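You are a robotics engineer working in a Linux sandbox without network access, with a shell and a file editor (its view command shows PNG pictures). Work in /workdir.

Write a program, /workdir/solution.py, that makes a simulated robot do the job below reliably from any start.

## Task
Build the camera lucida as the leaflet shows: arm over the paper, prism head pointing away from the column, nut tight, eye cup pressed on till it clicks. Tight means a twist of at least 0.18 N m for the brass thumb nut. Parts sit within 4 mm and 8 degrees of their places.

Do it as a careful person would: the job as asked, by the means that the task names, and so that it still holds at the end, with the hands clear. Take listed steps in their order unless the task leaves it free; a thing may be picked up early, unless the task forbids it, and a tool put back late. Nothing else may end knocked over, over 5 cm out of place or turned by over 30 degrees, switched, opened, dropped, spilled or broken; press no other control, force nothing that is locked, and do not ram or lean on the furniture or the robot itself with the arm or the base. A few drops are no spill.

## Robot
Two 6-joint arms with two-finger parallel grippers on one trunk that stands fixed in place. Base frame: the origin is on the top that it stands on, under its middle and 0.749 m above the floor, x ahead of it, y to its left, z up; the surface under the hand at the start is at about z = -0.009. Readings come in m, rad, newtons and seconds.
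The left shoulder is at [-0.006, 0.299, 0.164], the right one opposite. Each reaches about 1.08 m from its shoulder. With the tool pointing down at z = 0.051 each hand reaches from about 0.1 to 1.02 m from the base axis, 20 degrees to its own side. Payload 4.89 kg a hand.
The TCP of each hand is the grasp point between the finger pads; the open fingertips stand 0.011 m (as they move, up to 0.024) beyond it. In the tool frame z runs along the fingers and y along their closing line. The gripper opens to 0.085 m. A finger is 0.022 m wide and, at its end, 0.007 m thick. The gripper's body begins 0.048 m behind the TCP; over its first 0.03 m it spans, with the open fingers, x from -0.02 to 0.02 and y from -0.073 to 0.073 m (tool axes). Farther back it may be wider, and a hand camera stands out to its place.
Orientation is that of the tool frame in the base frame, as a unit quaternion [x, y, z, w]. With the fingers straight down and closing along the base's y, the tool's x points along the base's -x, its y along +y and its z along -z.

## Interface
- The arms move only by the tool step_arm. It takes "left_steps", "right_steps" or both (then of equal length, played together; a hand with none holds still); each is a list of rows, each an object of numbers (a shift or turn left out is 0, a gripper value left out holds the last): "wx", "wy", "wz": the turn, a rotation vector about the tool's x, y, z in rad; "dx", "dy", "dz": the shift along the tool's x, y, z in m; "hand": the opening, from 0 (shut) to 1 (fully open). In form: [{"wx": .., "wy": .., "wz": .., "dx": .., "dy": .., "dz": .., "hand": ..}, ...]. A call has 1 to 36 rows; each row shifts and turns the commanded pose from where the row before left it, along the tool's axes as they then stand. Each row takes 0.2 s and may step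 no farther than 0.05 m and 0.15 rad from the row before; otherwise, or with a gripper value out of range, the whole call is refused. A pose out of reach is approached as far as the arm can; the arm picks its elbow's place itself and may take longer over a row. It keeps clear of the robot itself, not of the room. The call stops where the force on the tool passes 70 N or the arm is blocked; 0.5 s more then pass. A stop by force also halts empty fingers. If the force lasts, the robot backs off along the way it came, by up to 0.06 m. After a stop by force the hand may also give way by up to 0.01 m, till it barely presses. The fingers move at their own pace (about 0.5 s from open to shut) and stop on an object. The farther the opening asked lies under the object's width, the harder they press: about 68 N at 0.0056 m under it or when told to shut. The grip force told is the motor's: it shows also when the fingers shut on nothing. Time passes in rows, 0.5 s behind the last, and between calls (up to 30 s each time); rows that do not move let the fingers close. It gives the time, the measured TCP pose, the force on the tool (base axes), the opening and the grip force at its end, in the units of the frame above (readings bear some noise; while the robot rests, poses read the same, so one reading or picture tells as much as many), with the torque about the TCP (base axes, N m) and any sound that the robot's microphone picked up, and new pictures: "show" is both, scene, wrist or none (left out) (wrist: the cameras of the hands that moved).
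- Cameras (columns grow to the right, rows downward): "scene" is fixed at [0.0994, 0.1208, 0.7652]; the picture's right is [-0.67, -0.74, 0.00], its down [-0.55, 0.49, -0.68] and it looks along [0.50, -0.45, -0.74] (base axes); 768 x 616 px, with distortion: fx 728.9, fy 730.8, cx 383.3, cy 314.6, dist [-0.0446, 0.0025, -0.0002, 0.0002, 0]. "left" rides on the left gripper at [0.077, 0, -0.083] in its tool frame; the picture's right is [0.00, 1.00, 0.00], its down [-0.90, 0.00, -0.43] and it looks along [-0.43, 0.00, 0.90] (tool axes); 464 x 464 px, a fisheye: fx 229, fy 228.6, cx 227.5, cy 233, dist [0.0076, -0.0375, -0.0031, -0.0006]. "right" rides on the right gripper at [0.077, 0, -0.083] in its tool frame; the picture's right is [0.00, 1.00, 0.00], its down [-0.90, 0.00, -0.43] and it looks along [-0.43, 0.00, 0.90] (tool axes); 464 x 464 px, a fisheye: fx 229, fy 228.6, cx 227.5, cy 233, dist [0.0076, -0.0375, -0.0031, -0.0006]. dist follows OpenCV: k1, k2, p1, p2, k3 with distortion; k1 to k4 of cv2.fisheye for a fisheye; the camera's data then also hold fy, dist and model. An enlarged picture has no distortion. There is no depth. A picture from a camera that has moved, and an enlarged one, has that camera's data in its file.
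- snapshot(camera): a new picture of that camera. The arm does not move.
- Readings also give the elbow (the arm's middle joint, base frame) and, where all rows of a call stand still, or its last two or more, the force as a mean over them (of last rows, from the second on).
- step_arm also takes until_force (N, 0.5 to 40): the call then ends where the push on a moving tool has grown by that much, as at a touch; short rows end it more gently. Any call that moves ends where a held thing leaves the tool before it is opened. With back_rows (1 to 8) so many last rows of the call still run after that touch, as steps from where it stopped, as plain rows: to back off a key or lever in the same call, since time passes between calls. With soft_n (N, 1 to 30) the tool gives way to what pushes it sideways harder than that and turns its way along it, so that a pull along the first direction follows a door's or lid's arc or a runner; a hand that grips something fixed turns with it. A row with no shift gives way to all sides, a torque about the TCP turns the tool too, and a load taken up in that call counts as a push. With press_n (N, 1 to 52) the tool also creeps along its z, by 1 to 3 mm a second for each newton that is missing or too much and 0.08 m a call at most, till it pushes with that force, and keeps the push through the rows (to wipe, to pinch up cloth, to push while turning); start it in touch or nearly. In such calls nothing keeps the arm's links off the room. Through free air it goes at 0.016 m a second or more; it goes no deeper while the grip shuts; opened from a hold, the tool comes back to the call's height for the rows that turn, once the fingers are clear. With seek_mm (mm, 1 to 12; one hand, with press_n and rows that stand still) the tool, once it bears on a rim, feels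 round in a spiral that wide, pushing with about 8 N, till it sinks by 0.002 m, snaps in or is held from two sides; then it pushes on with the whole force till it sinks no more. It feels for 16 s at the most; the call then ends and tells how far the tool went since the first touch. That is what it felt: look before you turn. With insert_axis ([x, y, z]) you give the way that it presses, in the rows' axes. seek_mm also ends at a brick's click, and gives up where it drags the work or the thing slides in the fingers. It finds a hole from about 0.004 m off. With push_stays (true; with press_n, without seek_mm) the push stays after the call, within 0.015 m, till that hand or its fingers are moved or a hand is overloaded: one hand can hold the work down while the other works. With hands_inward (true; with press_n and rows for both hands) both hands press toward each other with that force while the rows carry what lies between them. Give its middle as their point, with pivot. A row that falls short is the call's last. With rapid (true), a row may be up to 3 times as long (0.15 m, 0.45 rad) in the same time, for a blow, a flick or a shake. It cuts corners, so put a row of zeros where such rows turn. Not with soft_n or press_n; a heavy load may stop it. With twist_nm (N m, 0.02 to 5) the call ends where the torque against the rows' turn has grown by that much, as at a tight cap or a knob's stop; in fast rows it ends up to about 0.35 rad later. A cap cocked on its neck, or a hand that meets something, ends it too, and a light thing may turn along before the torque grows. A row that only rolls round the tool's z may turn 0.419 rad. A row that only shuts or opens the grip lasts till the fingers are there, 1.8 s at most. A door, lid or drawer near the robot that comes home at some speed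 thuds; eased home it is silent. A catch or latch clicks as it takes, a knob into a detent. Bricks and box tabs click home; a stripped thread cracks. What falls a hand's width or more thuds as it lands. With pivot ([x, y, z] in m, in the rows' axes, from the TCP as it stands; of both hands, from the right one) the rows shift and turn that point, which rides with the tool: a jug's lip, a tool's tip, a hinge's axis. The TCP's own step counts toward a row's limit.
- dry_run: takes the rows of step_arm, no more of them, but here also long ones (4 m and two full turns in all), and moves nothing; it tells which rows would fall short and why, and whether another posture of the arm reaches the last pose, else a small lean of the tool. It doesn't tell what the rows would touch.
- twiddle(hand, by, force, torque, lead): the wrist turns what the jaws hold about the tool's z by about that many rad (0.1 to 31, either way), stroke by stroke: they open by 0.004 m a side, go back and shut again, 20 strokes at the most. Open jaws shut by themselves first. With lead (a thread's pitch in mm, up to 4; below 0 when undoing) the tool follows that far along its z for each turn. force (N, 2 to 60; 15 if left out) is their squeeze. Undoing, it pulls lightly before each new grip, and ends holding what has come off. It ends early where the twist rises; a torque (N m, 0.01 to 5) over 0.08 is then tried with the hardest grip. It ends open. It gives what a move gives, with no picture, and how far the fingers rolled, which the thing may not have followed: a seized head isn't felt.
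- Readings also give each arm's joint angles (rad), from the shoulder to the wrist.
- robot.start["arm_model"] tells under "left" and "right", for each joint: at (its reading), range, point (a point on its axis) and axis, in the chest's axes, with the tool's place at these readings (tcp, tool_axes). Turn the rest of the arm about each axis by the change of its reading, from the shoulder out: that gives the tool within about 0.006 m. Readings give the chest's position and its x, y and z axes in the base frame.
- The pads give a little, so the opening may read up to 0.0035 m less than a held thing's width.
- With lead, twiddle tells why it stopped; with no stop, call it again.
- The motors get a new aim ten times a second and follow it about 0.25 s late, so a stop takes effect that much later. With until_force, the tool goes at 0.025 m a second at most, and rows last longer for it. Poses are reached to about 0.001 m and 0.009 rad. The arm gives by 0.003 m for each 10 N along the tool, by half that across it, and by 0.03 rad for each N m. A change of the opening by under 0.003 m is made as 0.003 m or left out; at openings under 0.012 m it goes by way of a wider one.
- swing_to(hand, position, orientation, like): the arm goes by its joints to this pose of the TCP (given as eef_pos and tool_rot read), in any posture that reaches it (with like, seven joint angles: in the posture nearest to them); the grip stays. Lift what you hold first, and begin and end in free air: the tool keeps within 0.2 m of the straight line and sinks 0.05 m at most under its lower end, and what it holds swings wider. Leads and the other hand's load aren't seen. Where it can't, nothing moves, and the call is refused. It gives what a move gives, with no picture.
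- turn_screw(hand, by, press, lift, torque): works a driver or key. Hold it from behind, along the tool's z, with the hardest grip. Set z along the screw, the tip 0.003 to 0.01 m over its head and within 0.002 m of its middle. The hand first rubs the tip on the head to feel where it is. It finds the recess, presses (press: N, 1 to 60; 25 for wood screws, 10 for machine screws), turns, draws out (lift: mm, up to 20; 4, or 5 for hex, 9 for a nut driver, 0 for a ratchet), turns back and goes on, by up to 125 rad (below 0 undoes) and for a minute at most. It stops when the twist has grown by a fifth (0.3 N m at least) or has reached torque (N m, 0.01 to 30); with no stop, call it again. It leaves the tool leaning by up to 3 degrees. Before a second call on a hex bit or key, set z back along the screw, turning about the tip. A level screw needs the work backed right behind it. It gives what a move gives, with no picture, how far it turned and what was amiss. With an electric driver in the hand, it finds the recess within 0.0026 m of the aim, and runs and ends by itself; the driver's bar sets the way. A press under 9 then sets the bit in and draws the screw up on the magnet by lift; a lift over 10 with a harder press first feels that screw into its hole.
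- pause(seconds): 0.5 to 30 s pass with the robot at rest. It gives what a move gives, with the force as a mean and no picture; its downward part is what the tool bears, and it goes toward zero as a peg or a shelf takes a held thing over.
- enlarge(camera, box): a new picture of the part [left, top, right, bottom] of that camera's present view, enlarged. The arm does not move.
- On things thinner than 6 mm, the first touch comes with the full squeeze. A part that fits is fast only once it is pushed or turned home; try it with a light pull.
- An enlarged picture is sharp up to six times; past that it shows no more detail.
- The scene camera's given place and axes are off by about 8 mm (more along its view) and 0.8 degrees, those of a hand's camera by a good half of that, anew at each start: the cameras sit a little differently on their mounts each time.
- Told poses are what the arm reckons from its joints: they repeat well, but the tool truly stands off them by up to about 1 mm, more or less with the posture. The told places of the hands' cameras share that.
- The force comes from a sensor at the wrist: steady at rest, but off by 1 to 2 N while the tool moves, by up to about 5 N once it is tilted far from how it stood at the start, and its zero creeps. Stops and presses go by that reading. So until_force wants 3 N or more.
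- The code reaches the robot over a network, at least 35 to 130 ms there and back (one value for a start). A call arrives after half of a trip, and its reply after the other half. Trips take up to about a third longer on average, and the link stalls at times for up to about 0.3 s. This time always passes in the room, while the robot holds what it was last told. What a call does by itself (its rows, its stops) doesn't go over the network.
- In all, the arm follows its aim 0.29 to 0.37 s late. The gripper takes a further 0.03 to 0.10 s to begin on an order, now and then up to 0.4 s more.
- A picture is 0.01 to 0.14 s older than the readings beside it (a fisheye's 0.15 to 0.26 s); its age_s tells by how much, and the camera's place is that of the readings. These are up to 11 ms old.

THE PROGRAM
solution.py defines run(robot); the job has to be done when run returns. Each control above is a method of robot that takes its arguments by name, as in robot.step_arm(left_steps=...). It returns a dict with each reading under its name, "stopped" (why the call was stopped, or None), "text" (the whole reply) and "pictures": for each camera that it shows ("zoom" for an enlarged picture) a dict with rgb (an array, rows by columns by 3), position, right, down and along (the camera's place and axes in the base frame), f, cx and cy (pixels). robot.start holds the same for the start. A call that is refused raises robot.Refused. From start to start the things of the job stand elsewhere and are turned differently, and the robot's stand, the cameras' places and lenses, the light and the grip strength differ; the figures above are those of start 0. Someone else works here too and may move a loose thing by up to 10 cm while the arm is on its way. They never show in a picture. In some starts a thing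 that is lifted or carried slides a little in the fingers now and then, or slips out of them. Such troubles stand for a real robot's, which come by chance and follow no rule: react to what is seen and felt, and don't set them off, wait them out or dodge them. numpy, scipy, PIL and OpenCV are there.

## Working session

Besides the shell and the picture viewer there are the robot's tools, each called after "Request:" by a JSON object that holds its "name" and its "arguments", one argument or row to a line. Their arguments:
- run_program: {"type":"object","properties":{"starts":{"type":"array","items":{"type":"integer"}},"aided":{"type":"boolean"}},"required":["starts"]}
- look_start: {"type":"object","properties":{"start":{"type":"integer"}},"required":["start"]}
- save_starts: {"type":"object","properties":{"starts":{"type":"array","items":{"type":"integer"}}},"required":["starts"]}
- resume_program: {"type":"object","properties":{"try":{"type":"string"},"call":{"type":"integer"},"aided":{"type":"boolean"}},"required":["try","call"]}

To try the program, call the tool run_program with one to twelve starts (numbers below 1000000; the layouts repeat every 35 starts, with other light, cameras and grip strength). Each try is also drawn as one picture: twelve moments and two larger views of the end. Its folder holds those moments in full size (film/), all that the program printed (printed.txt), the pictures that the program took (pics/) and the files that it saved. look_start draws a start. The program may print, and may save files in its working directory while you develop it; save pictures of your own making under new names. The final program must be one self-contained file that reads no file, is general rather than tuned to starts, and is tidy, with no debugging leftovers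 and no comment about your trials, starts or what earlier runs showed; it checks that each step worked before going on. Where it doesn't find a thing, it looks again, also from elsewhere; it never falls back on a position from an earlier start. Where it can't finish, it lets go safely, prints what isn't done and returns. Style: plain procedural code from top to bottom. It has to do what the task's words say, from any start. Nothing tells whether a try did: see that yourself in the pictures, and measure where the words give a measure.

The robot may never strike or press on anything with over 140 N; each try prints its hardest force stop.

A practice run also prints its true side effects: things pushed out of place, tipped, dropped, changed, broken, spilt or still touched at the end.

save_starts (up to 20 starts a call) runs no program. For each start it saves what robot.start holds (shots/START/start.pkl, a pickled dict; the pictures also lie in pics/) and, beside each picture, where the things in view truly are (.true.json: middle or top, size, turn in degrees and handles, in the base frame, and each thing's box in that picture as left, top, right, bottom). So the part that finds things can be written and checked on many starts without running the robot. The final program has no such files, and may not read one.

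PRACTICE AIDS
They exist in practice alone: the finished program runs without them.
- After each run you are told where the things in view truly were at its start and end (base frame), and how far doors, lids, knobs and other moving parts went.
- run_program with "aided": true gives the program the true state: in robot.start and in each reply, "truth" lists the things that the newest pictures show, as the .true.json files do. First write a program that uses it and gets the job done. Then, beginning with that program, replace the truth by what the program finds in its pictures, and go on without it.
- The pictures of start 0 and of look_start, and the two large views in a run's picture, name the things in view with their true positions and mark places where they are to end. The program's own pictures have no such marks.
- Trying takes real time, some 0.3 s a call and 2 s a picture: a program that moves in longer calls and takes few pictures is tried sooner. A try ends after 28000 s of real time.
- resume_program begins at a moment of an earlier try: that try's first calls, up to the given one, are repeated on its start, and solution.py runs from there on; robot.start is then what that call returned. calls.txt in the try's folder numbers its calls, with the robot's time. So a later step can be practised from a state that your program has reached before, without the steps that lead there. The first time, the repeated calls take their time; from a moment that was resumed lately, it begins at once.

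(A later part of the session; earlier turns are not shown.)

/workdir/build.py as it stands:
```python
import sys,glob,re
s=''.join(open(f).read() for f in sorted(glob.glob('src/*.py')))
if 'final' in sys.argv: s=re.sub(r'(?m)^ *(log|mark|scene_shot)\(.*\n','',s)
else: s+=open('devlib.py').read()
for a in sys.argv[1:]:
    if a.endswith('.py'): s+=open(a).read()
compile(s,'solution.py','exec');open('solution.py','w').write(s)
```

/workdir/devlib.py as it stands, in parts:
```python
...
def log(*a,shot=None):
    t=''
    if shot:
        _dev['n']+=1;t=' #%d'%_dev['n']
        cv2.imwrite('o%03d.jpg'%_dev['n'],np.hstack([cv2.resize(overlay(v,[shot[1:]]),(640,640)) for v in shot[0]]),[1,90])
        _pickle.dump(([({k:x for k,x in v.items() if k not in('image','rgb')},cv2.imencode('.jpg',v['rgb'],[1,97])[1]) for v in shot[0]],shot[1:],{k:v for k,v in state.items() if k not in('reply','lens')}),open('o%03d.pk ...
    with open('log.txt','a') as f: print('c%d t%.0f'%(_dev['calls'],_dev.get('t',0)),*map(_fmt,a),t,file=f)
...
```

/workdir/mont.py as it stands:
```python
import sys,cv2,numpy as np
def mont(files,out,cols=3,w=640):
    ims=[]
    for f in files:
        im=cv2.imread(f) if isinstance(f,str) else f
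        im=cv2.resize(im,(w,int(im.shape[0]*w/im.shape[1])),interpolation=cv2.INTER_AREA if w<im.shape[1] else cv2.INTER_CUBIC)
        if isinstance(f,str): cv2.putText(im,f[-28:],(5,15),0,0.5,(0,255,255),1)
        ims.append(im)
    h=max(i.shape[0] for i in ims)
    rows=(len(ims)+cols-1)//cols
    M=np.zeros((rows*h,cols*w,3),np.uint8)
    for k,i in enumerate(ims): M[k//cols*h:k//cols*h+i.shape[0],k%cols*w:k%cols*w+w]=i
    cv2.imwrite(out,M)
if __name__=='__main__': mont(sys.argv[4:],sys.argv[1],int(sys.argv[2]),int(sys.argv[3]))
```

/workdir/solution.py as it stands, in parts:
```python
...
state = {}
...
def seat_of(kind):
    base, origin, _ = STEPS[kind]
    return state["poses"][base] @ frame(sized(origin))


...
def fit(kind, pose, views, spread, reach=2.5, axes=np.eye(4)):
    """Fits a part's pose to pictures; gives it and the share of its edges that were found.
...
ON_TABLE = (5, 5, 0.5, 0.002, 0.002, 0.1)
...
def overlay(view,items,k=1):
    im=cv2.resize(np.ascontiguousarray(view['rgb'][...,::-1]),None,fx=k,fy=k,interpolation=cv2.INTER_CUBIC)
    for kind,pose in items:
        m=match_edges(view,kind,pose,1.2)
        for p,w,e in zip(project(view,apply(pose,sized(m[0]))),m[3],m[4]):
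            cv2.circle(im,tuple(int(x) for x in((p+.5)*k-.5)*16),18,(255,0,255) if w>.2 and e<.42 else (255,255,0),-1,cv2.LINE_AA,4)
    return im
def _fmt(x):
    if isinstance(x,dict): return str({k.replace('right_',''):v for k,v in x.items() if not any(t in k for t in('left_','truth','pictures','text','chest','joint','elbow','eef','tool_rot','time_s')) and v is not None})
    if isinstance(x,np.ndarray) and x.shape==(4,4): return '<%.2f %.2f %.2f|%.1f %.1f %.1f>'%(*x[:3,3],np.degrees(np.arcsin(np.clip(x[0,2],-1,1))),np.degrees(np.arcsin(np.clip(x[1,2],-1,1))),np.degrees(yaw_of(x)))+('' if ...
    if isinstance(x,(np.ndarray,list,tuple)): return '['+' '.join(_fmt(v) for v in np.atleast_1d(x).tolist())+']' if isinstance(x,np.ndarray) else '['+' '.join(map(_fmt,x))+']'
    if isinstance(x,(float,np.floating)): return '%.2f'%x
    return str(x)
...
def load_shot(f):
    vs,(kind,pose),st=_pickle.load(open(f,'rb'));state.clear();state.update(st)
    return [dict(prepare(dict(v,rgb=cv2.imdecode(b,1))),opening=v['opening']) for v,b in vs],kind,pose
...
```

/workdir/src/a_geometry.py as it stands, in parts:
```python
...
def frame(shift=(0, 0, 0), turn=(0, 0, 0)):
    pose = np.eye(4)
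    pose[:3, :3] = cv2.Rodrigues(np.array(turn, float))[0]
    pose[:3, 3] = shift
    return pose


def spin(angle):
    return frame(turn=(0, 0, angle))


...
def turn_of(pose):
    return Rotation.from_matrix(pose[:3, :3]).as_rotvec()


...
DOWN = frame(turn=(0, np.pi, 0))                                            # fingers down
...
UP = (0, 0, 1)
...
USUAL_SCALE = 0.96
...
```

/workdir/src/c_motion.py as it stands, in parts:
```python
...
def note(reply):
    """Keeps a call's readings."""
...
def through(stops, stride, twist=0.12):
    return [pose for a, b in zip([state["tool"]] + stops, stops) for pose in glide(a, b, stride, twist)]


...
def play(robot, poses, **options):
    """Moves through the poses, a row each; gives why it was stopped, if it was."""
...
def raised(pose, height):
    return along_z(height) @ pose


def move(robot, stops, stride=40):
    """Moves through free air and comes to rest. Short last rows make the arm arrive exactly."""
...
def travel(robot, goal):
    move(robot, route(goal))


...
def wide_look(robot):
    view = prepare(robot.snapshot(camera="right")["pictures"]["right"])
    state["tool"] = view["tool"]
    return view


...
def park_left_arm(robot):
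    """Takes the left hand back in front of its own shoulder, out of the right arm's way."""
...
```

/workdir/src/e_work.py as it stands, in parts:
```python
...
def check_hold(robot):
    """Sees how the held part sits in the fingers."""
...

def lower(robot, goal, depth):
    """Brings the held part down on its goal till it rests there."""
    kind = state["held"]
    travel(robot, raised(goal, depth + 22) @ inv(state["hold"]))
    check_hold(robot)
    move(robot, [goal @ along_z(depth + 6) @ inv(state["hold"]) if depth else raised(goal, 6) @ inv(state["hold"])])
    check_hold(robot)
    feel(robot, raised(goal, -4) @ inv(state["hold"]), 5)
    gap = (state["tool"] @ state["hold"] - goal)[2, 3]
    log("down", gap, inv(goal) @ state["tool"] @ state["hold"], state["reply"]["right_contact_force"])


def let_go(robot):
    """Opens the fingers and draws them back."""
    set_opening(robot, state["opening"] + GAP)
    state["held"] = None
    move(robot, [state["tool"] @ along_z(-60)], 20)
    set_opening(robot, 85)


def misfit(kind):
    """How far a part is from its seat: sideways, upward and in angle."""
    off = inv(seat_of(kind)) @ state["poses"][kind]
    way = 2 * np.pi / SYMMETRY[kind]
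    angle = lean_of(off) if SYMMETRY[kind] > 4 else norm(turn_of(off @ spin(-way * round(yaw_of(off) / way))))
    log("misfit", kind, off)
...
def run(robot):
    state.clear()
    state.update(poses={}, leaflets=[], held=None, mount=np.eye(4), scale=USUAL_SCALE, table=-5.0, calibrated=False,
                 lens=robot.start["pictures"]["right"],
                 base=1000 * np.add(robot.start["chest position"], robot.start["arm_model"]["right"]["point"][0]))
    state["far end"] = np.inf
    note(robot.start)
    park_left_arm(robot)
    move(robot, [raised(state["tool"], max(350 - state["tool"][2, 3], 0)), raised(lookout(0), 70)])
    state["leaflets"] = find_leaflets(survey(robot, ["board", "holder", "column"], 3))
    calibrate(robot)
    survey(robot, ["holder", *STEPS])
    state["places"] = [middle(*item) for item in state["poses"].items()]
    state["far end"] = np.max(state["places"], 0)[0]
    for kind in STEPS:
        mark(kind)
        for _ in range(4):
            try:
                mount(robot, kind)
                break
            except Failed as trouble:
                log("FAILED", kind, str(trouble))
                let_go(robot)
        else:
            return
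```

```bash
cd /workdir; cat $(ls -d runs/* | tail -1)/log.txt | grep -v "calib view" | cut -c1-400
```

```text
c5 t9 spot board 0.91 <590.44 -395.21 -16.10|0.3 -0.4 178.5>  #1
c6 t9 spot holder 0.89 <707.21 -329.53 -15.44|-0.1 -0.5 89.2>  #2
c7 t9   fits [0.84 0.84] 
c7 t9 spot column 0.84 <708.34 -329.49 -10.93|0.1 -0.4 89.0>  #3
c12 t20 dry every row is in reach 
c32 t60 calibrated [0.86 -0.05 6.79] [-0.81 -6.59 3.11] 926.04 <589.16 -394.75 -8.23|0.3 -0.3 178.4> 0.26 [0.96 0.78 0.84 0.91 0.82 0.92] 
c35 t63 spot holder 0.88 <701.98 -332.11 -7.89|-0.0 -0.0 88.8>  #11
c36 t63   fits [0.89 0.90] 
c36 t63 spot column 0.90 <703.45 -331.95 -4.15|0.1 -0.1 88.9>  #12
c37 t63   fits [0.69 0.68 0.68 0.92 0.58 0.65 0.43 0.35 0.36 0.34] 
c37 t63 spot arm 0.92 <679.25 -236.39 -10.20|0.3 -0.1 121.2>  #13
c38 t63   fits [0.95 0.94 0.94 0.44 0.37 0.42 0.48 0.40] 
c38 t63 spot nut 0.95 <470.02 -226.74 -8.90|0.1 -0.1 -0.0>  #14
c39 t63   fits [0.47 0.48 0.48 0.35 0.28 0.19 0.25 0.20 0.24 0.24] 
c39 t63 spot head 0.48 <291.18 -210.59 -10.26|0.5 0.4 -25.5>  #15
c40 t63   fits [0.19 0.19 0.36 0.27 0.19 0.23 0.27 0.20 0.19 0.28] 
c40 t63 spot head 0.36 <290.59 -209.06 -12.13|0.1 -0.7 -27.5>  #16
c41 t63   fits [0.26 0.27 0.34 0.27 0.28 0.29 0.23 0.29 0.24 0.28] 
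c41 t63 spot head 0.34 <626.72 -563.24 14.32|-65.8 -24.2 -125.8>v  #17
c42 t63   fits [0.47 0.43 0.43 0.27 0.17 0.14] 
c42 t63 spot cup 0.47 <323.13 -407.72 -10.37|0.1 0.0 0.6>  #18
c45 t86   fits [0.74 0.75 0.75 0.46 0.61 0.50 0.39 0.34 0.52 0.45] 
c45 t86 spot head 0.75 <292.84 -210.39 -9.98|-0.4 -0.9 -24.4>  #19
c46 t86   fits [0.95 0.96 0.96 0.58 0.31 0.19] 
c46 t86 spot cup 0.96 <324.19 -407.42 -8.85|-0.1 -0.2 1.2>  #20
c46 t86 MARK column 
c55 t108   fits [0.70 0.69] 
c55 t108 examine column 0.70 <702.37 -332.49 -2.71|-0.6 0.0 88.1> change <-0.56 1.07 1.43|0.1 0.7 -0.7>  #21
c55 t108 misfit column <-111.38 -65.47 -14.86|0.6 -0.0 -90.2> 
c57 t108 plan column depth 31.49 width 22.22 tool <701.16 -332.40 109.93|0.6 -0.0 178.1>v end <589.16 -394.75 124.80|-0.0 0.0 178.4>v rolls -0.04 -0.18 
c62 t124 hold column 0.96 0.96 opening 22.10 change <-0.32 -0.04 -0.42|0.6 -0.1 -0.2>  #22
c64 t126 hold column 0.95 0.95 opening 22.10 change <-0.27 -0.00 0.30|0.5 -0.0 -0.1>  #23
c66 t130 hold column 0.90 0.90 opening 22.10 change <0.58 0.01 -0.49|-0.1 0.0 -0.1>  #24
c68 t132 hold column 0.89 0.89 opening 22.10 change <-0.01 -0.00 0.01|-0.0 0.0 -0.0>  #25
c69 t134 down 32.02 <0.67 -1.56 32.02|-0.1 0.5 -0.1> [0.00 -0.80 0.70] 
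c81 t160   fits [0.16 0.17] 
c81 t160 examine column 0.17 <602.24 -394.34 43.46|-1.6 -1.3 178.1> change <-13.06 -0.78 -0.70|1.5 1.4 -0.3>  #26
c84 t168   fits [0.06 0.08] 
c84 t168 spot column 0.08 <713.76 -317.42 -5.12|0.0 0.1 95.3>  #27
c85 t168   fits [0.28 0.30 0.09 0.03] 
c85 t168 spot column 0.30 <670.51 -466.75 21.82|0.5 88.6 -90.6>  #28
c86 t168   fits [0.46 0.45 0.41 0.20] 
c86 t168 spot column 0.46 <669.85 -264.01 34.06|-1.3 -87.7 89.5>  #29
c87 t168   fits [0.12 0.13 0.26 0.06] 
c87 t168 spot column 0.26 <224.64 -305.00 -4.26|29.9 60.0 -120.0>  #30
c90 t175   fits [0.12 0.20] 
c90 t175 spot column 0.20 <714.21 -333.64 -3.00|-0.0 0.2 91.6>  #31
c91 t175   fits [0.13 0.17 0.19 0.20] 
c91 t175 spot column 0.20 <317.41 -592.82 -3.33|22.3 -67.6 119.6>  #32
c92 t175   fits [0.11 0.20 0.19 0.19] 
c92 t175 spot column 0.20 <426.70 -631.75 -5.19|-86.7 2.4 -4.1>  #33
c93 t175   fits [0.25 0.20 0.30 0.20] 
c93 t175 spot column 0.30 <439.11 -564.93 1.94|-87.2 -1.9 6.8>  #34
c96 t184   fits [0.17 0.20] 
c96 t184 spot column 0.20 <702.38 -333.58 -10.96|0.4 -0.4 89.3>  #35
c97 t184   fits [0.12 0.11 0.18 0.07] 
c97 t184 spot column 0.18 <889.39 -668.05 -2.09|-74.0 -15.8 16.6>  #36
c98 t184   fits [0.21 0.14 0.34 0.35] 
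c98 t184 spot column 0.35 <902.96 -584.79 -3.16|-9.9 79.7 -78.8>  #37
c99 t184   fits [0.23 0.23 0.30 0.25] 
c99 t184 spot column 0.30 <882.24 -454.81 -7.40|5.2 -84.3 98.1>  #38
c102 t191   fits [0.08 0.00] 
c102 t191 spot column 0.08 <702.33 -332.73 -3.97|0.1 0.1 89.4>  #39
c103 t191   fits [0.24 0.22 0.21 0.15] 
c103 t191 spot column 0.24 <816.32 -549.53 -1.92|57.5 32.4 -147.6>  #40
c104 t191   fits [0.22 0.16 0.20 0.26] 
c104 t191 spot column 0.26 <714.92 -339.80 -1.14|-87.0 1.3 -1.1>  #41
c105 t191   fits [0.23 0.16 0.17 0.16] 
c105 t191 spot column 0.23 <818.94 -554.26 -2.28|53.3 36.5 -143.6>  #42
c108 t199   fits [0.00 0.00] 
c108 t199 spot column 0.00 <701.98 -332.11 -2.79|-0.0 -0.0 88.8>  #43
c109 t199   fits [0.00 0.00 0.19 0.15] 
c109 t199 spot column 0.19 <611.05 -534.57 -1.74|39.1 50.8 -129.3>  #44
c110 t199   fits [0.34 0.30 0.19 0.21] 
c110 t199 spot column 0.34 <419.96 -587.09 0.24|-84.9 4.2 -4.2>  #45
c111 t199   fits [0.06 0.11 0.08 0.05] 
c111 t199 spot column 0.11 <222.45 -553.76 -1.42|78.1 -11.7 169.0>  #46
c114 t207   fits [0.00 0.00] 
c114 t207 spot column 0.00 <701.98 -332.11 -2.79|-0.0 -0.0 88.8>  #47
c115 t207   fits [0.30 0.30 0.28 0.31] 
c115 t207 spot column 0.31 <322.72 -556.49 3.72|87.5 -0.2 -159.2>  #48
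c116 t207   fits [0.32 0.32 0.35 0.24] 
c116 t207 spot column 0.35 <441.88 -610.28 -5.14|-87.7 0.9 -13.4>  #49
c117 t207   fits [0.25 0.26 0.35 0.32] 
c117 t207 spot column 0.35 <401.28 -367.67 18.14|-2.5 -86.1 94.8>  #50
c120 t215   fits [0.00 0.05] 
c120 t215 spot column 0.05 <706.00 -326.05 -0.91|0.1 -0.1 88.6>  #51
c121 t215   fits [0.15 0.15 0.29 0.22] 
c121 t215 spot column 0.29 <503.95 -405.45 20.36|85.4 -3.8 179.0>  #52
c122 t215   fits [0.00 0.00 0.00 0.00] 
c122 t215 spot column 0.00 <795.75 -226.18 -1.77|45.9 -43.9 136.0>  #53
c123 t215   fits [0.00 0.00 0.00 0.00] 
c123 t215 spot column 0.00 <797.76 -222.83 -1.77|38.0 -51.9 128.0>  #54
c123 t215 FAILED column not found: column 
c129 t228   fits [0.07 0.08] 
c129 t228 spot column 0.08 <713.65 -317.51 -5.09|0.0 0.1 94.2>  #55
c130 t228   fits [0.26 0.29 0.17 0.05] 
c130 t228 spot column 0.29 <668.98 -466.61 24.74|0.4 88.4 -89.9>  #56
c131 t228   fits [0.48 0.48 0.46 0.19] 
c131 t228 spot column 0.48 <669.90 -264.01 34.84|-1.5 -87.8 89.1>  #57
c132 t228   fits [0.11 0.11 0.31 0.07] 
c132 t228 spot column 0.31 <224.35 -304.59 -6.51|29.3 60.6 -120.0>  #58
c135 t235   fits [0.09 0.00] 
c135 t235 spot column 0.09 <701.45 -333.84 -3.10|-0.1 -0.0 89.9>  #59
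c136 t235   fits [0.13 0.19 0.20 0.20] 
c136 t235 spot column 0.20 <317.28 -593.12 -3.75|22.2 -67.7 119.5>  #60
c137 t235   fits [0.17 0.20 0.21 0.20] 
c137 t235 spot column 0.21 <426.62 -631.57 -4.90|-86.7 2.5 -4.3>  #61
c138 t235   fits [0.21 0.19 0.28 0.21] 
c138 t235 spot column 0.28 <439.03 -565.06 1.91|-87.3 -1.8 7.6>  #62
c141 t244   fits [0.22 0.21] 
c141 t244 spot column 0.22 <703.20 -333.94 -12.26|0.0 0.5 88.6>  #63
c142 t244   fits [0.18 0.24 0.30 0.20] 
c142 t244 spot column 0.30 <877.69 -453.20 -1.42|6.1 -83.3 95.4>  #64
c143 t244   fits [0.14 0.16 0.17 0.06] 
c143 t244 spot column 0.17 <889.47 -667.80 -2.03|-73.6 -16.2 15.9>  #65
c146 t250   fits [0.09 0.08] 
c146 t250 spot column 0.09 <702.50 -332.51 -3.81|-0.2 -0.1 90.0>  #66
c147 t250   fits [0.21 0.23 0.23 0.17] 
c147 t250 spot column 0.23 <807.21 -532.73 -1.92|52.3 37.5 -142.4>  #67
c148 t250   fits [0.11 0.11 0.32 0.13] 
c148 t250 spot column 0.32 <511.22 -382.68 14.52|87.0 -1.8 178.1>  #68
c149 t250   fits [0.09 0.08 0.13 0.26] 
c149 t250 spot column 0.26 <874.64 -386.75 -2.21|3.0 -85.8 95.7>  #69
c152 t259   fits [0.00 0.13] 
c152 t259 spot column 0.13 <693.59 -343.24 -2.95|-0.1 -0.2 88.7>  #70
c153 t259   fits [0.00 0.00 0.13 0.13] 
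c153 t259 spot column 0.13 <623.41 -410.84 -1.10|5.3 -83.8 95.3>  #71
c154 t259   fits [0.10 0.29 0.18 0.21] 
c154 t259 spot column 0.29 <424.33 -571.85 0.84|-84.9 4.3 -3.3>  #72
c155 t259   fits [0.18 0.18 0.23 0.13] 
c155 t259 spot column 0.23 <328.77 -550.34 -1.57|-1.6 -86.6 82.3>  #73
c158 t267   fits [0.00 0.00] 
c158 t267 spot column 0.00 <701.98 -332.11 -2.79|-0.0 -0.0 88.8>  #74
c159 t267   fits [0.35 0.34 0.35 0.28] 
c159 t267 spot column 0.35 <442.06 -610.81 -7.05|-87.8 0.9 -15.8>  #75
c160 t267   fits [0.19 0.17 0.30 0.21] 
c160 t267 spot column 0.30 <439.31 -557.39 -6.29|-86.7 -2.4 3.8>  #76
c161 t267   fits [0.27 0.42 0.50 0.42] 
c161 t267 spot column 0.50 <529.39 -461.20 12.03|-87.2 0.2 -10.5>  #77
c164 t275   fits [0.07 0.05] 
c164 t275 spot column 0.07 <701.53 -333.31 -4.68|-0.1 -0.0 88.8>  #78
c165 t275   fits [0.17 0.17 0.28 0.19] 
c165 t275 spot column 0.28 <503.94 -406.25 21.74|86.2 -2.9 180.0>  #79
c165 t275 FAILED column not found: column 
c171 t286   fits [0.07 0.08] 
c171 t286 spot column 0.08 <712.47 -317.31 -3.93|0.0 0.1 95.1>  #80
c172 t286   fits [0.26 0.31 0.21 0.05] 
c172 t286 spot column 0.31 <669.27 -466.64 23.05|0.7 88.3 -90.2>  #81
c173 t286   fits [0.11 0.14 0.33 0.04] 
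c173 t286 spot column 0.33 <222.60 -303.36 -7.88|29.8 60.1 -121.2>  #82
c174 t286   fits [0.16 0.46 0.39 0.18] 
c174 t286 spot column 0.46 <669.99 -264.03 34.62|-1.5 -87.9 89.5>  #83
c177 t294   fits [0.00 0.00] 
c177 t294 spot column 0.00 <701.98 -332.11 -2.79|-0.0 -0.0 88.8>  #84
c178 t294   fits [0.09 0.19 0.26 0.10] 
c178 t294 spot column 0.26 <442.22 -604.39 0.38|-82.2 -7.3 6.8>  #85
c179 t294   fits [0.14 0.19 0.23 0.13] 
c179 t294 spot column 0.23 <442.07 -604.19 0.67|-81.9 -7.7 7.0>  #86
c180 t294   fits [0.23 0.22 0.30 0.23] 
c180 t294 spot column 0.30 <439.22 -564.79 1.54|-86.9 -2.2 5.6>  #87
c183 t302   fits [0.18 0.24] 
c183 t302 spot column 0.24 <703.19 -334.17 -11.99|-0.0 0.3 88.8>  #88
c184 t302   fits [0.21 0.21 0.29 0.25] 
c184 t302 spot column 0.29 <878.03 -453.65 -2.08|6.2 -83.3 96.8>  #89
c185 t302   fits [0.20 0.22 0.28 0.32] 
c185 t302 spot column 0.32 <901.66 -584.65 -1.62|-8.6 81.0 -82.7>  #90
c186 t302   fits [0.30 0.36 0.36 0.25] 
c186 t302 spot column 0.36 <887.58 -145.27 -1.42|20.5 -69.5 112.8>  #91
c189 t310   fits [0.09 0.00] 
c189 t310 spot column 0.09 <701.96 -331.82 -2.17|0.1 0.0 89.6>  #92
c190 t310   fits [0.19 0.18 0.18 0.14] 
c190 t310 spot column 0.19 <808.07 -535.22 -1.67|50.5 39.4 -139.7>  #93
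c191 t310   fits [0.16 0.12 0.13 0.16] 
c191 t310 spot column 0.16 <895.84 -392.70 -0.58|-6.0 -83.5 84.9>  #94
c194 t317   fits [0.00 0.00] 
c194 t317 spot column 0.00 <701.98 -332.11 -2.79|-0.0 -0.0 88.8>  #95
c195 t317   fits [0.20 0.24 0.24 0.11] 
c195 t317 spot column 0.24 <328.36 -555.33 -1.49|-1.6 -86.9 83.1>  #96
c196 t317   fits [0.07 0.28 0.16 0.21] 
c196 t317 spot column 0.28 <424.20 -573.54 -0.99|-84.9 4.2 -4.4>  #97
c197 t317   fits [0.20 0.19 0.20 0.10] 
c197 t317 spot column 0.20 <329.77 -531.96 -2.46|-1.7 -86.6 84.9>  #98
c200 t325   fits [0.00 0.00] 
c200 t325 spot column 0.00 <701.98 -332.11 -2.79|-0.0 -0.0 88.8>  #99
c201 t325   fits [0.20 0.18 0.28 0.22] 
c201 t325 spot column 0.28 <439.24 -556.30 -2.32|-85.9 -3.3 4.9>  #100
c202 t325   fits [0.31 0.35 0.36 0.21] 
c202 t325 spot column 0.36 <442.52 -611.47 -8.20|-87.6 1.0 -13.8>  #101
c203 t325   fits [0.26 0.38 0.50 0.38] 
c203 t325 spot column 0.50 <528.02 -461.52 17.71|-87.1 0.2 -15.2>  #102
c206 t333   fits [0.00 0.04] 
c206 t333 spot column 0.04 <705.11 -325.71 -1.07|0.5 -0.4 86.8>  #103
c207 t333   fits [0.00 0.00 0.00 0.00] 
c207 t333 spot column 0.00 <798.94 -220.58 -1.77|38.0 -51.9 128.0>  #104
c208 t333   fits [0.16 0.16 0.29 0.23] 
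c208 t333 spot column 0.29 <503.87 -405.21 18.84|85.3 -3.8 178.4>  #105
c209 t333   fits [0.00 0.00 0.00 0.00] 
c209 t333 spot column 0.00 <795.58 -225.02 -1.77|45.9 -43.9 136.0>  #106
c209 t333 FAILED column not found: column 
c215 t346   fits [0.05 0.12] 
c215 t346 spot column 0.12 <687.69 -333.70 -1.49|0.0 -0.4 90.6>  #107
c216 t346   fits [0.28 0.30 0.23 0.03] 
c216 t346 spot column 0.30 <669.63 -466.64 23.07|0.5 88.2 -90.3>  #108
c217 t346   fits [0.12 0.13 0.33 0.05] 
c217 t346 spot column 0.33 <224.46 -304.60 -5.67|29.7 60.2 -120.6>  #109
c218 t346   fits [0.26 0.39 0.25 0.18] 
c218 t346 spot column 0.39 <671.32 -263.93 32.82|-1.7 -87.7 88.5>  #110
c221 t354   fits [0.00 0.00] 
c221 t354 spot column 0.00 <701.98 -332.11 -2.79|-0.0 -0.0 88.8>  #111
c222 t354   fits [0.12 0.20 0.20 0.20] 
c222 t354 spot column 0.20 <426.99 -635.80 -2.27|-86.7 2.2 -3.8>  #112
c223 t354   fits [0.10 0.20 0.21 0.20] 
c223 t354 spot column 0.21 <426.89 -631.60 -4.80|-86.5 2.7 -3.5>  #113
c224 t354   fits [0.20 0.22 0.29 0.22] 
c224 t354 spot column 0.29 <439.43 -564.83 1.82|-86.9 -2.3 3.4>  #114
c227 t362   fits [0.18 0.22] 
c227 t362 spot column 0.22 <703.55 -334.10 -13.23|0.1 0.4 88.8>  #115
c228 t362   fits [0.11 0.16 0.19 0.07] 
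c228 t362 spot column 0.19 <888.99 -666.87 -1.82|-73.4 -16.4 15.5>  #116
c229 t362   fits [0.19 0.16 0.29 0.19] 
c229 t362 spot column 0.29 <881.31 -454.65 -5.81|4.8 -84.6 93.6>  #117
c230 t362   fits [0.23 0.25 0.23 0.18] 
c230 t362 spot column 0.25 <825.47 -551.75 -1.99|39.4 50.5 -129.8>  #118
c233 t370   fits [0.07 0.00] 
c233 t370 spot column 0.07 <702.56 -332.28 -3.51|-0.1 -0.1 89.2>  #119
c234 t370   fits [0.22 0.19 0.25 0.14] 
c234 t370 spot column 0.25 <834.14 -575.87 -1.78|49.1 40.8 -138.6>  #120
c235 t370   fits [0.00 0.00 0.00 0.15] 
c235 t370 spot column 0.15 <847.02 -346.43 -2.70|18.3 -71.5 107.8>  #121
c236 t370   fits [0.24 0.17 0.23 0.23] 
c236 t370 spot column 0.24 <564.05 -326.54 16.76|83.3 6.1 -174.5>  #122
c239 t378   fits [0.00 0.00] 
c239 t378 spot column 0.00 <701.98 -332.11 -2.79|-0.0 -0.0 88.8>  #123
c240 t378   fits [0.00 0.00 0.18 0.15] 
c240 t378 spot column 0.18 <615.38 -537.13 -1.07|37.3 52.5 -126.7>  #124
c241 t378   fits [0.34 0.29 0.18 0.23] 
c241 t378 spot column 0.34 <419.82 -587.18 -0.14|-84.9 4.3 -4.4>  #125
c242 t378   fits [0.18 0.23 0.23 0.10] 
c242 t378 spot column 0.23 <329.32 -542.86 -1.63|-1.5 -86.7 83.3>  #126
c245 t386   fits [0.00 0.00] 
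c245 t386 spot column 0.00 <701.98 -332.11 -2.79|-0.0 -0.0 88.8>  #127
c246 t386   fits [0.18 0.20 0.31 0.19] 
c246 t386 spot column 0.31 <439.29 -557.43 -5.38|-86.7 -2.3 3.4>  #128
c247 t386   fits [0.19 0.35 0.38 0.26] 
c247 t386 spot column 0.38 <442.50 -611.82 -9.17|-87.7 0.9 -15.3>  #129
c248 t386   fits [0.26 0.46 0.45 0.46] 
c248 t386 spot column 0.46 <394.77 -455.96 12.34|85.5 -3.7 -169.1>  #130
c251 t394   fits [0.00 0.05] 
c251 t394 spot column 0.05 <705.47 -325.90 -0.32|0.0 -0.0 87.7>  #131
c252 t394   fits [0.18 0.18 0.29 0.20] 
c252 t394 spot column 0.29 <503.83 -405.72 18.06|86.2 -2.9 178.5>  #132
c252 t394 FAILED column not found: column 
```

```bash
cd /workdir && cat > lg <<'E'
#!/bin/bash
# usage: lg rundir [pattern] [max]
grep -E "${2:-.}" runs/$1/log.txt | grep -vE "  fits|calib view|dry every|spot [a-z]+ 0\.[0-4]" | cut -c1-${W:-230} | head -${3:-70}
E
chmod +x lg; R=runs/014_start0; grep "calib view" $R/log.txt; ls $R/pics | head -0; python3 mont.py m1.png 3 560 $R/o024.jpg $R/o025.jpg $R/o052.jpg $R/o068.jpg $R/o077.jpg $(ls $R/pics/*right.png | sed -n 8p)
```

```text
c14 t23 calib view 0.96 <588.90 -394.03 -12.12|0.2 -0.4 178.6>  #4
c17 t31 calib view 0.86 <588.79 -395.31 -8.69|0.6 0.3 178.8>  #5
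c20 t37 calib view 0.88 <588.60 -394.71 -8.42|0.5 -0.1 178.7>  #6
c23 t43 calib view 0.97 <589.28 -394.14 -8.00|-0.2 -0.4 178.6>  #7
c26 t49 calib view 0.91 <590.11 -395.16 -7.94|-0.2 0.5 178.5>  #8
c29 t53 calib view 0.41 <585.70 -406.60 -15.01|0.2 -0.4 178.4>  #9
c32 t60 calib view 0.96 <589.66 -394.51 -8.14|-0.2 -0.4 178.4>  #10
```

View /workdir/m1.png

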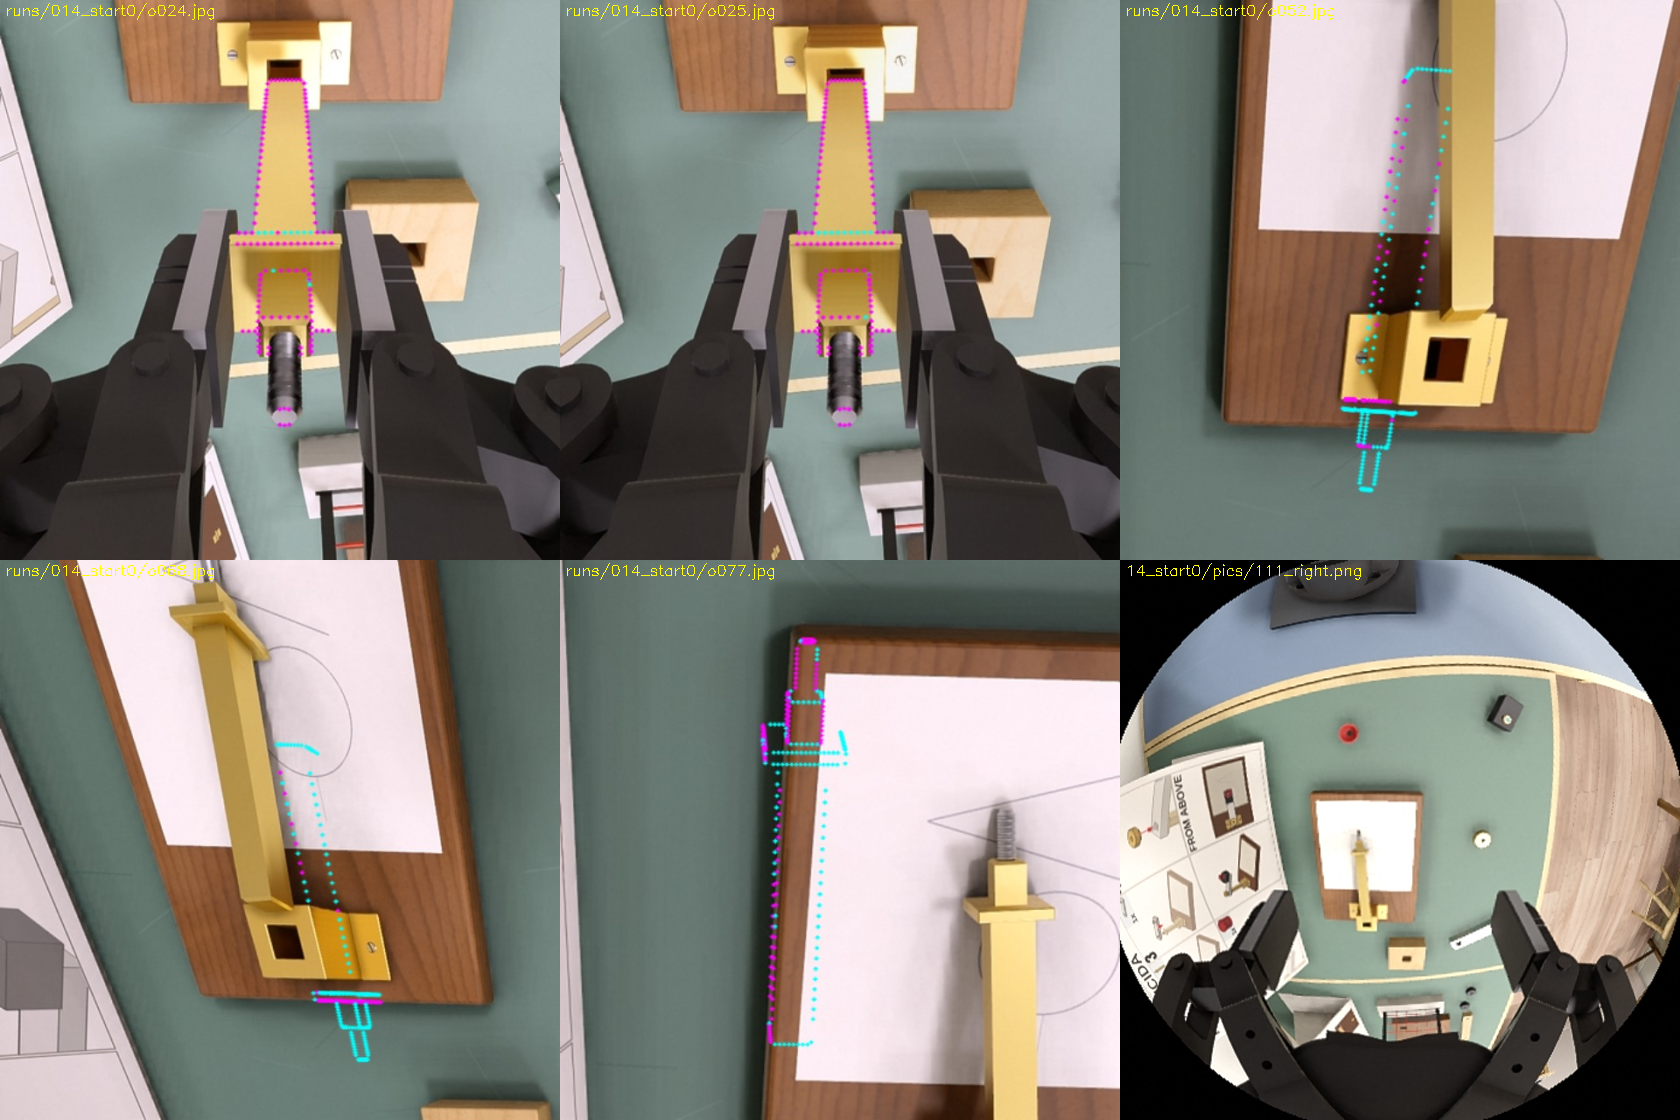

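```bash
cd /workdir && cat > t8.py <<'E'
exec(open('solution.py').read())
for n in (24,25):
    vs,kind,pose=load_shot('runs/014_start0/o%03d.pkl'%n)
    seat=seat_of('column')
    print(_fmt(inv(seat)@pose), _fmt(vs[0]['tool']), _fmt(inv(vs[0]['tool'])@pose))
    state['poses']['column']=pose
    b,q=fit('board',state['poses']['board'],vs,ON_TABLE)
    print('board',q,_fmt(inv(state['poses']['board'])@b))
im=overlay(vs[0],[('board',state['poses']['board']),('column',pose)],3)
cv2.imwrite('m1.png',im[:700,600:1800])
print(vs[0]['rgb'].shape)
E
python3 t8.py; sed -n 66,71p runs/014_start0/calls.txt
```

```text
<0.70 -0.62 53.94|-0.1 -0.0 -90.0> <588.72 -393.98 178.13|0.9 0.0 178.1>v <1.94 -0.29 112.02|-1.0 0.1 89.7>v
board 0.9175824 <0.08 0.15 -0.04|-0.0 -0.0 -0.2>
<-1.52 0.11 37.20|0.5 -0.0 -89.9> <589.62 -394.83 161.38|1.5 0.1 178.1>v <1.87 -0.29 112.03|-1.0 0.1 89.7>v
board 0.8926554 <0.01 0.31 -0.02|-0.0 -0.0 -0.2>
(464, 464, 3)
66 130.3 s enlarge
67 132.1 s step_arm
68 132.2 s enlarge
69 134.1 s step_arm
70 135.6 s step_arm
71 138.2 s step_arm
```

View /workdir/m1.png

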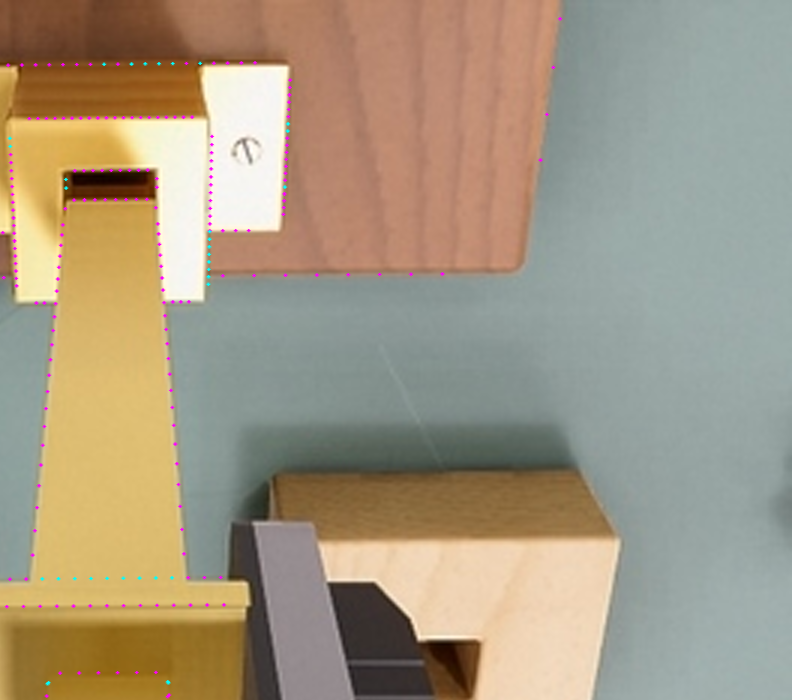

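```bash
cd /workdir && cat > r2.py <<'E'
def _run(robot):
    state.clear()
    state.update(poses={}, leaflets=[], held=None, mount=np.eye(4), scale=USUAL_SCALE, table=-5.0, calibrated=False,
                 lens=robot.start["pictures"]["right"],
                 base=1000 * np.add(robot.start["chest position"], robot.start["arm_model"]["right"]["point"][0]))
    state["far end"] = np.inf
    note(robot.start); park_left_arm(robot)
    aim=wide_look(robot)['tool']
    def go(tag,poses,**k):
        nonlocal aim
        state['tool']=aim
        poses=poses()
        s=play(robot,poses,**k); aim=poses[-1]
        t=wide_look(robot)['tool']
        log(tag,s,t[:3,3]-aim[:3,3],1e3*turn_of(t@inv(aim)))
    rng=np.random.default_rng(0)
    for i in range(6):
        g=frame((rng.uniform(400,650),rng.uniform(-420,-250),270))@DOWN@frame(turn=(0,rng.normal()*.02,0))@spin(rng.uniform(-2,2))
        go('far  ',lambda:through([raised(g,5)],25)+[raised(g,2.5),g,g,g])
        if i<2: go('still',lambda:[g,g,g])
        g=raised(g,-16)@frame(rng.normal(size=3)*.5,rng.normal(size=3)*.005)
        go('near ',lambda:through([raised(g,5)],25)+[raised(g,2.5),g,g,g])
        go('feel2',lambda:[raised(g,-h) for h in (2,4,6,8,8,8)],until_force=5)
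        go('feel4',lambda:[raised(g,-8-h) for h in (4,8,12,12,12)],until_force=5)
E
python3 build.py r2.py
```

```text
(no output)
```

Request:
{"name": "run_program", "arguments": {
  "starts": [0],
  "aided": true
}}

```text
start 0: the program ran to its end; ended at 73 s after 54 calls; force stops 0; side effects: none; picture: runs/015_start0/film.png
truly, at the start (base frame, m): lucida board middle [0.508, -0.392, 0.017], turned 178.0 degrees; brass column middle [0.701, -0.332, 0.062], turned 179.0 degrees; prism arm middle [0.659, -0.206, 0.004], turned 121.0 degrees; prism head middle [0.293, -0.212, 0.007], turned -25.0 degrees; brass thumb nut middle [0.47, -0.227, -0.002], turned -43.0 degrees; eye cup middle [0.324, -0.407, -0.001], turned 43.0 degrees; leaflet middle [0.537, -0.627, 0.125], turned 180.0 degrees; column holder middle [0.701, -0.332, 0.004], turned 179.0 degrees
truly, at the end (base frame, m): lucida board middle [0.508, -0.392, 0.017], turned 178.0 degrees; brass column middle [0.701, -0.332, 0.062], turned 179.0 degrees; prism arm middle [0.659, -0.206, 0.004], turned 121.0 degrees; prism head middle [0.293, -0.212, 0.007], turned -25.0 degrees; brass thumb nut middle [0.47, -0.227, -0.002], turned -43.0 degrees; eye cup middle [0.324, -0.407, -0.001], turned 43.0 degrees; column holder middle [0.701, -0.332, 0.004], turned 179.0 degrees; leaflet middle [0.537, -0.627, 0.125], turned 180.0 degrees; grid pane middle [0.905, -0.317, 0.048], turned -84.0 degrees; pane holder middle [0.903, -0.317, 0.003], turned -174.0 degrees; black thumb nut middle [0.853, -0.182, -0.002], turned -174.0 degrees; black thumb nut middle [0.919, -0.185, -0.002], turned -174.0 degrees
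```

```bash
cd /workdir && ./lg 015_start0
```

```text
c4 t10 far   None [-0.17 0.10 0.40] [1.23 0.41 -1.46] 
c6 t11 still None [-0.17 0.10 0.40] [1.23 0.41 -1.46] 
c8 t13 near  None [0.01 0.08 0.12] [2.27 -2.44 0.60] 
c10 t15 feel2 None [-0.10 -0.02 0.22] [2.25 -2.46 0.69] 
c12 t17 feel4 None [-0.70 0.90 0.74] [2.59 -2.45 0.75] 
c14 t20 far   None [-0.58 0.21 -0.21] [-3.18 0.96 3.15] 
c16 t21 still None [-0.58 0.22 -0.20] [-3.13 0.99 3.10] 
c18 t23 near  None [-0.10 0.06 0.61] [-1.03 -0.12 -0.04] 
c20 t26 feel2 None [-0.09 0.27 0.71] [-1.03 0.03 -0.41] 
c22 t27 feel4 None [0.08 0.16 0.21] [-1.11 0.24 -0.19] 
c24 t35 far   None [-0.44 -0.66 -0.13] [1.75 -3.70 2.36] 
c26 t37 near  None [-0.96 -0.27 -0.06] [-1.00 0.35 3.28] 
c28 t39 feel2 None [-0.38 -0.76 0.51] [-0.88 0.70 3.34] 
c30 t41 feel4 None [-0.86 -0.05 0.02] [-0.90 0.56 3.49] 
c32 t45 far   None [0.03 -0.24 0.28] [-2.59 -0.37 5.43] 
c34 t47 near  None [-0.16 -0.56 0.81] [-0.29 3.75 2.42] 
c36 t49 feel2 None [-0.07 -0.26 0.81] [-0.29 3.78 2.42] 
c38 t51 feel4 None [0.32 -0.07 -0.10] [-0.34 3.99 2.49] 
c40 t57 far   None [-0.07 -0.07 -0.42] [0.25 -2.23 -1.87] 
c42 t59 near  None [-0.09 0.54 0.22] [1.74 -4.35 4.77] 
c44 t61 feel2 None [-0.18 0.31 0.51] [1.45 -4.38 4.63] 
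c46 t63 feel4 None [-0.19 0.31 -0.10] [1.57 -4.11 4.41] 
c48 t67 far   None [-0.54 0.17 0.13] [4.84 1.31 -0.50] 
c50 t69 near  None [-0.71 0.49 0.16] [-1.48 3.57 -3.89] 
c52 t71 feel2 None [-0.47 0.51 -0.13] [-1.27 3.48 -4.30] 
c54 t73 feel4 None [-0.61 0.43 0.39] [-1.07 3.71 -4.09] 
```

```bash
cd /workdir && python3 - <<'E'
p='/workdir/src/e_work.py'; s=open(p).read()
a=s.index('def lower'); b=s.index('def let_go')
s=s[:a]+'''def lower(robot, goal, depth):
    """Brings the held part down on its goal; tells whether it went in, or came to rest there."""
    def gap():
        return (state["tool"] @ state["hold"] - goal)[2, 3]

    axis = goal[:3, 2] if depth else np.array(UP)
    home = max(depth - 5, 3) if state["held"] in ("nut", "cup") else 3
    travel(robot, frame((depth + 22) * axis) @ goal @ inv(state["hold"]))
    for _ in range(3):
        check_hold(robot)
        move(robot, [frame((depth + 7) * axis) @ goal @ inv(state["hold"])])
        check_hold(robot)
        tool = frame((goal - state["tool"] @ state["hold"])[:3, 3]) @ state["tool"]
        play(robot, [frame(h * axis) @ tool for h in np.arange(depth + 6, -6, -2)], until_force=5)
        log("down", gap(), inv(goal) @ state["tool"] @ state["hold"], state["reply"]["right_contact_force"])
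        if gap() > home and depth:
            play(robot, [state["tool"]] * 10, press_n=10, seek_mm=4, insert_axis=(-axis @ tool[:3, :3]).tolist())
            log("seek", gap(), inv(goal) @ state["tool"] @ state["hold"], state["reply"])
        if gap() < home:
            return True
        move(robot, [frame((depth + 15 - gap()) * axis) @ state["tool"]])
    return False


'''+s[b:]
s=s.replace('''        lower(robot, goal, depth)
''','''        if not lower(robot, goal, depth):
            raise SystemExit
''')
s=s.replace('''            except Failed as trouble:
                log("FAILED", kind, str(trouble))
''','''            except Failed as trouble:
                log("FAILED", kind, str(trouble), state["tool"])
                if "not found" in str(trouble) or "no way" in str(trouble):
                    return
''')
open(p,'w').write(s)
E
python3 build.py
```

```text
(no output)
```

Request:
{"name": "run_program", "arguments": {
  "starts": [0,2],
  "aided": true
}}

```text
start 0: the program crashed; ended at 61 s after 32 calls; force stops 0; side effects: none; picture: runs/016_start0/film.png
truly, at the start (base frame, m): lucida board middle [0.508, -0.392, 0.017], turned 178.0 degrees; brass column middle [0.701, -0.332, 0.062], turned 179.0 degrees; prism arm middle [0.659, -0.206, 0.004], turned 121.0 degrees; prism head middle [0.293, -0.212, 0.007], turned -25.0 degrees; brass thumb nut middle [0.47, -0.227, -0.002], turned -43.0 degrees; eye cup middle [0.324, -0.407, -0.001], turned 43.0 degrees; leaflet middle [0.537, -0.627, 0.125], turned 180.0 degrees; column holder middle [0.701, -0.332, 0.004], turned 179.0 degrees
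truly, at the end (base frame, m): lucida board middle [0.518, -0.336, 0.017], turned 166.0 degrees; brass column middle [0.701, -0.332, 0.062], turned 179.0 degrees; prism arm middle [0.659, -0.206, 0.004], turned 121.0 degrees; prism head middle [0.293, -0.212, 0.007], turned -25.0 degrees; brass thumb nut middle [0.47, -0.227, -0.002], turned -43.0 degrees; eye cup middle [0.324, -0.407, -0.001], turned 43.0 degrees; column holder middle [0.701, -0.332, 0.004], turned 179.0 degrees; leaflet middle [0.537, -0.627, 0.125], turned 180.0 degrees; grid pane middle [0.905, -0.317, 0.048], turned -84.0 degrees; pane holder middle [0.903, -0.317, 0.003], turned -174.0 degrees; black thumb nut middle [0.853, -0.182, -0.002], turned -174.0 degrees; black thumb nut middle [0.919, -0.185, -0.002], turned -174.0 degrees
Traceback (most recent call last):
  File "solution.py", line 1093, in run
    _run(_Spy(robot))
    ~~~~^^^^^^^^^^^^^
  File "solution.py", line 1012, in run
    calibrate(robot)
    ~~~~~~~~~^^^^^^^
  File "solution.py", line 774, in calibrate
    raise Failed("the board was not seen well enough to calibrate the camera")
<run_path>.Failed: the board was not seen well enough to calibrate the camera

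start 2: the program crashed; ended at 376 s after 168 calls; force stops 0; side effects: none; picture: runs/016_start2/film.png
truly, at the start (base frame, m): lucida board middle [0.464, -0.479, 0.023], turned 169.0 degrees; brass column middle [0.651, -0.563, 0.071], turned -171.0 degrees; prism arm middle [0.544, -0.267, 0.01], turned 55.0 degrees; prism head middle [0.306, -0.397, 0.013], turned 105.0 degrees; brass thumb nut middle [0.641, -0.392, 0.003], turned -161.0 degrees; eye cup middle [0.291, -0.472, 0.004], turned 107.0 degrees; leaflet middle [0.464, -0.731, 0.13], turned -180.0 degrees
truly, at the end (base frame, m): lucida board middle [0.462, -0.479, 0.023], turned 169.0 degrees; brass column middle [0.458, -0.561, 0.024], turned 150.0 degrees; prism arm middle [0.396, -0.591, 0.01], turned 149.0 degrees; prism head middle [0.306, -0.397, 0.013], turned 105.0 degrees; brass thumb nut middle [0.425, -0.618, 0.009], turned 147.0 degrees; eye cup middle [0.291, -0.472, 0.004], turned 107.0 degrees; column holder middle [0.651, -0.563, 0.009], turned -171.0 degrees; leaflet middle [0.464, -0.731, 0.13], turned -180.0 degrees; grid pane middle [0.843, -0.495, 0.054], turned -97.0 degrees; pane holder middle [0.841, -0.495, 0.008], turned 173.0 degrees; black thumb nut middle [0.822, -0.352, 0.003], turned 173.0 degrees; black thumb nut middle [0.885, -0.369, 0.003], turned 173.0 degrees
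Traceback (most recent call last):
  File "solution.py", line 1020, in run
    mount(robot, kind)
    ~~~~~^^^^^^^^^^^^^
  File "solution.py", line 989, in mount
    if not lower(robot, goal, depth):
           ~~~~~^^^^^^^^^^^^^^^^^^^^
  File "solution.py", line 916, in lower
    move(robot, [frame((depth + 7) * axis) @ goal @ inv(state["hold"])])
    ~~~~^^^^^^^^^^^^^^^^^^^^^^^^^^^^^^^^^^^^^^^^^^^^^^^^^^^^^^^^^^^^^^^^
  File "solution.py", line 595, in move
    raise Failed(f"the arm did not arrive ({stopped or 'out of reach'})")
<run_path>.Failed: the arm did not arrive (out of reach)

During handling of the above exception, another exception occurred:

Traceback (most recent call last):
  File "solution.py", line 1093, in run
    _run(_Spy(robot))
    ~~~~^^^^^^^^^^^^^
  File "solution.py", line 1026, in run
    let_go(robot)
    ~~~~~~^^^^^^^
  File "solution.py", line 934, in let_go
    move(robot, [state["tool"] @ along_z(-60)], 20)
    ~~~~^^^^^^^^^^^^^^^^^^^^^^^^^^^^^^^^^^^^^^^^^^^
  File "solution.py", line 595, in move
    raise Failed(f"the arm did not arrive ({stopped or 'out of reach'})")
<run_path>.Failed: the arm did not arrive (out of reach)
```

```bash
cd /workdir; for s in 0 2; do W=330 ./lg 016_start$s "calibrated|examine|down|seek|twiddle|press|FAILED|!"; echo; done
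```

```text
c32 t63 calibrated [-0.18 -3.60 4.64] [7.35 -1.53 -1.29] 970.80 <549.67 -494.81 -2.91|-0.3 0.1 169.5> 0.32 [0.91 0.78 0.88 0.88 0.78 0.69 0.84] 
c52 t107 examine column 0.85 <650.36 -562.29 4.52|0.1 -0.1 9.1> change <-0.83 -0.49 2.26|0.2 -0.4 -0.3>  #18
c67 t138 down -1.09 <-0.04 0.07 -1.09|0.5 -0.1 0.1> [0.90 0.20 0.90] 
c79 t164 examine column 0.87 <549.70 -494.69 19.81|0.0 -0.0 169.2> change <-0.01 -0.12 2.45|-0.0 0.0 -0.2>  #23
c89 t191 examine arm 0.81 <521.79 -298.78 -3.89|-0.2 -0.5 55.3> change <-0.63 0.14 0.66|0.1 -0.0 0.1>  #24
c105 t223 down -1.12 <-0.78 0.21 -1.12|0.0 -0.2 -0.3> [0.00 -0.30 -1.20] 
c117 t248 examine arm 0.72 <548.57 -494.36 129.06|-2.5 0.5 169.4> change <1.22 -0.19 2.03|2.5 -0.0 0.1>  #29
c127 t276 examine nut 0.89 <640.98 -392.06 -3.50|-0.0 0.1 0.1> change <1.00 -0.76 -1.35|0.2 -0.1 0.1>  #30
c141 t304 down 12.49 <0.58 -0.11 12.48|-0.0 0.2 -0.3> [0.20 -0.30 1.00] 
c142 t322   ! {'the right tool went since the first touch': [0.0007, 0.0002, -0.0004]} 
c142 t322 seek 2.09 <1.45 -0.21 2.03|0.3 0.9 -1.0> {'contact_force': [-4.4, -4.1, 10.1], 'mean force': [0.45, -1.22, 7.64], 'wrist_torque': [-0.22, 0.25, 0.02], 'gripper_width': 0.0248, 'grip_force': 55.6, 'the right tool went since the first touch': [0.0007, 0.0002, -0.0004]} 
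c154 t349 examine nut 0.75 <545.14 -495.04 147.95|-0.1 0.1 169.4> change <2.50 1.29 2.36|-2.4 -0.0 0.0>  #35
c166 t371 FAILED nut the arm did not arrive (out of reach) <547.70 -494.60 208.00|2.6 -0.6 169.3>v 
```

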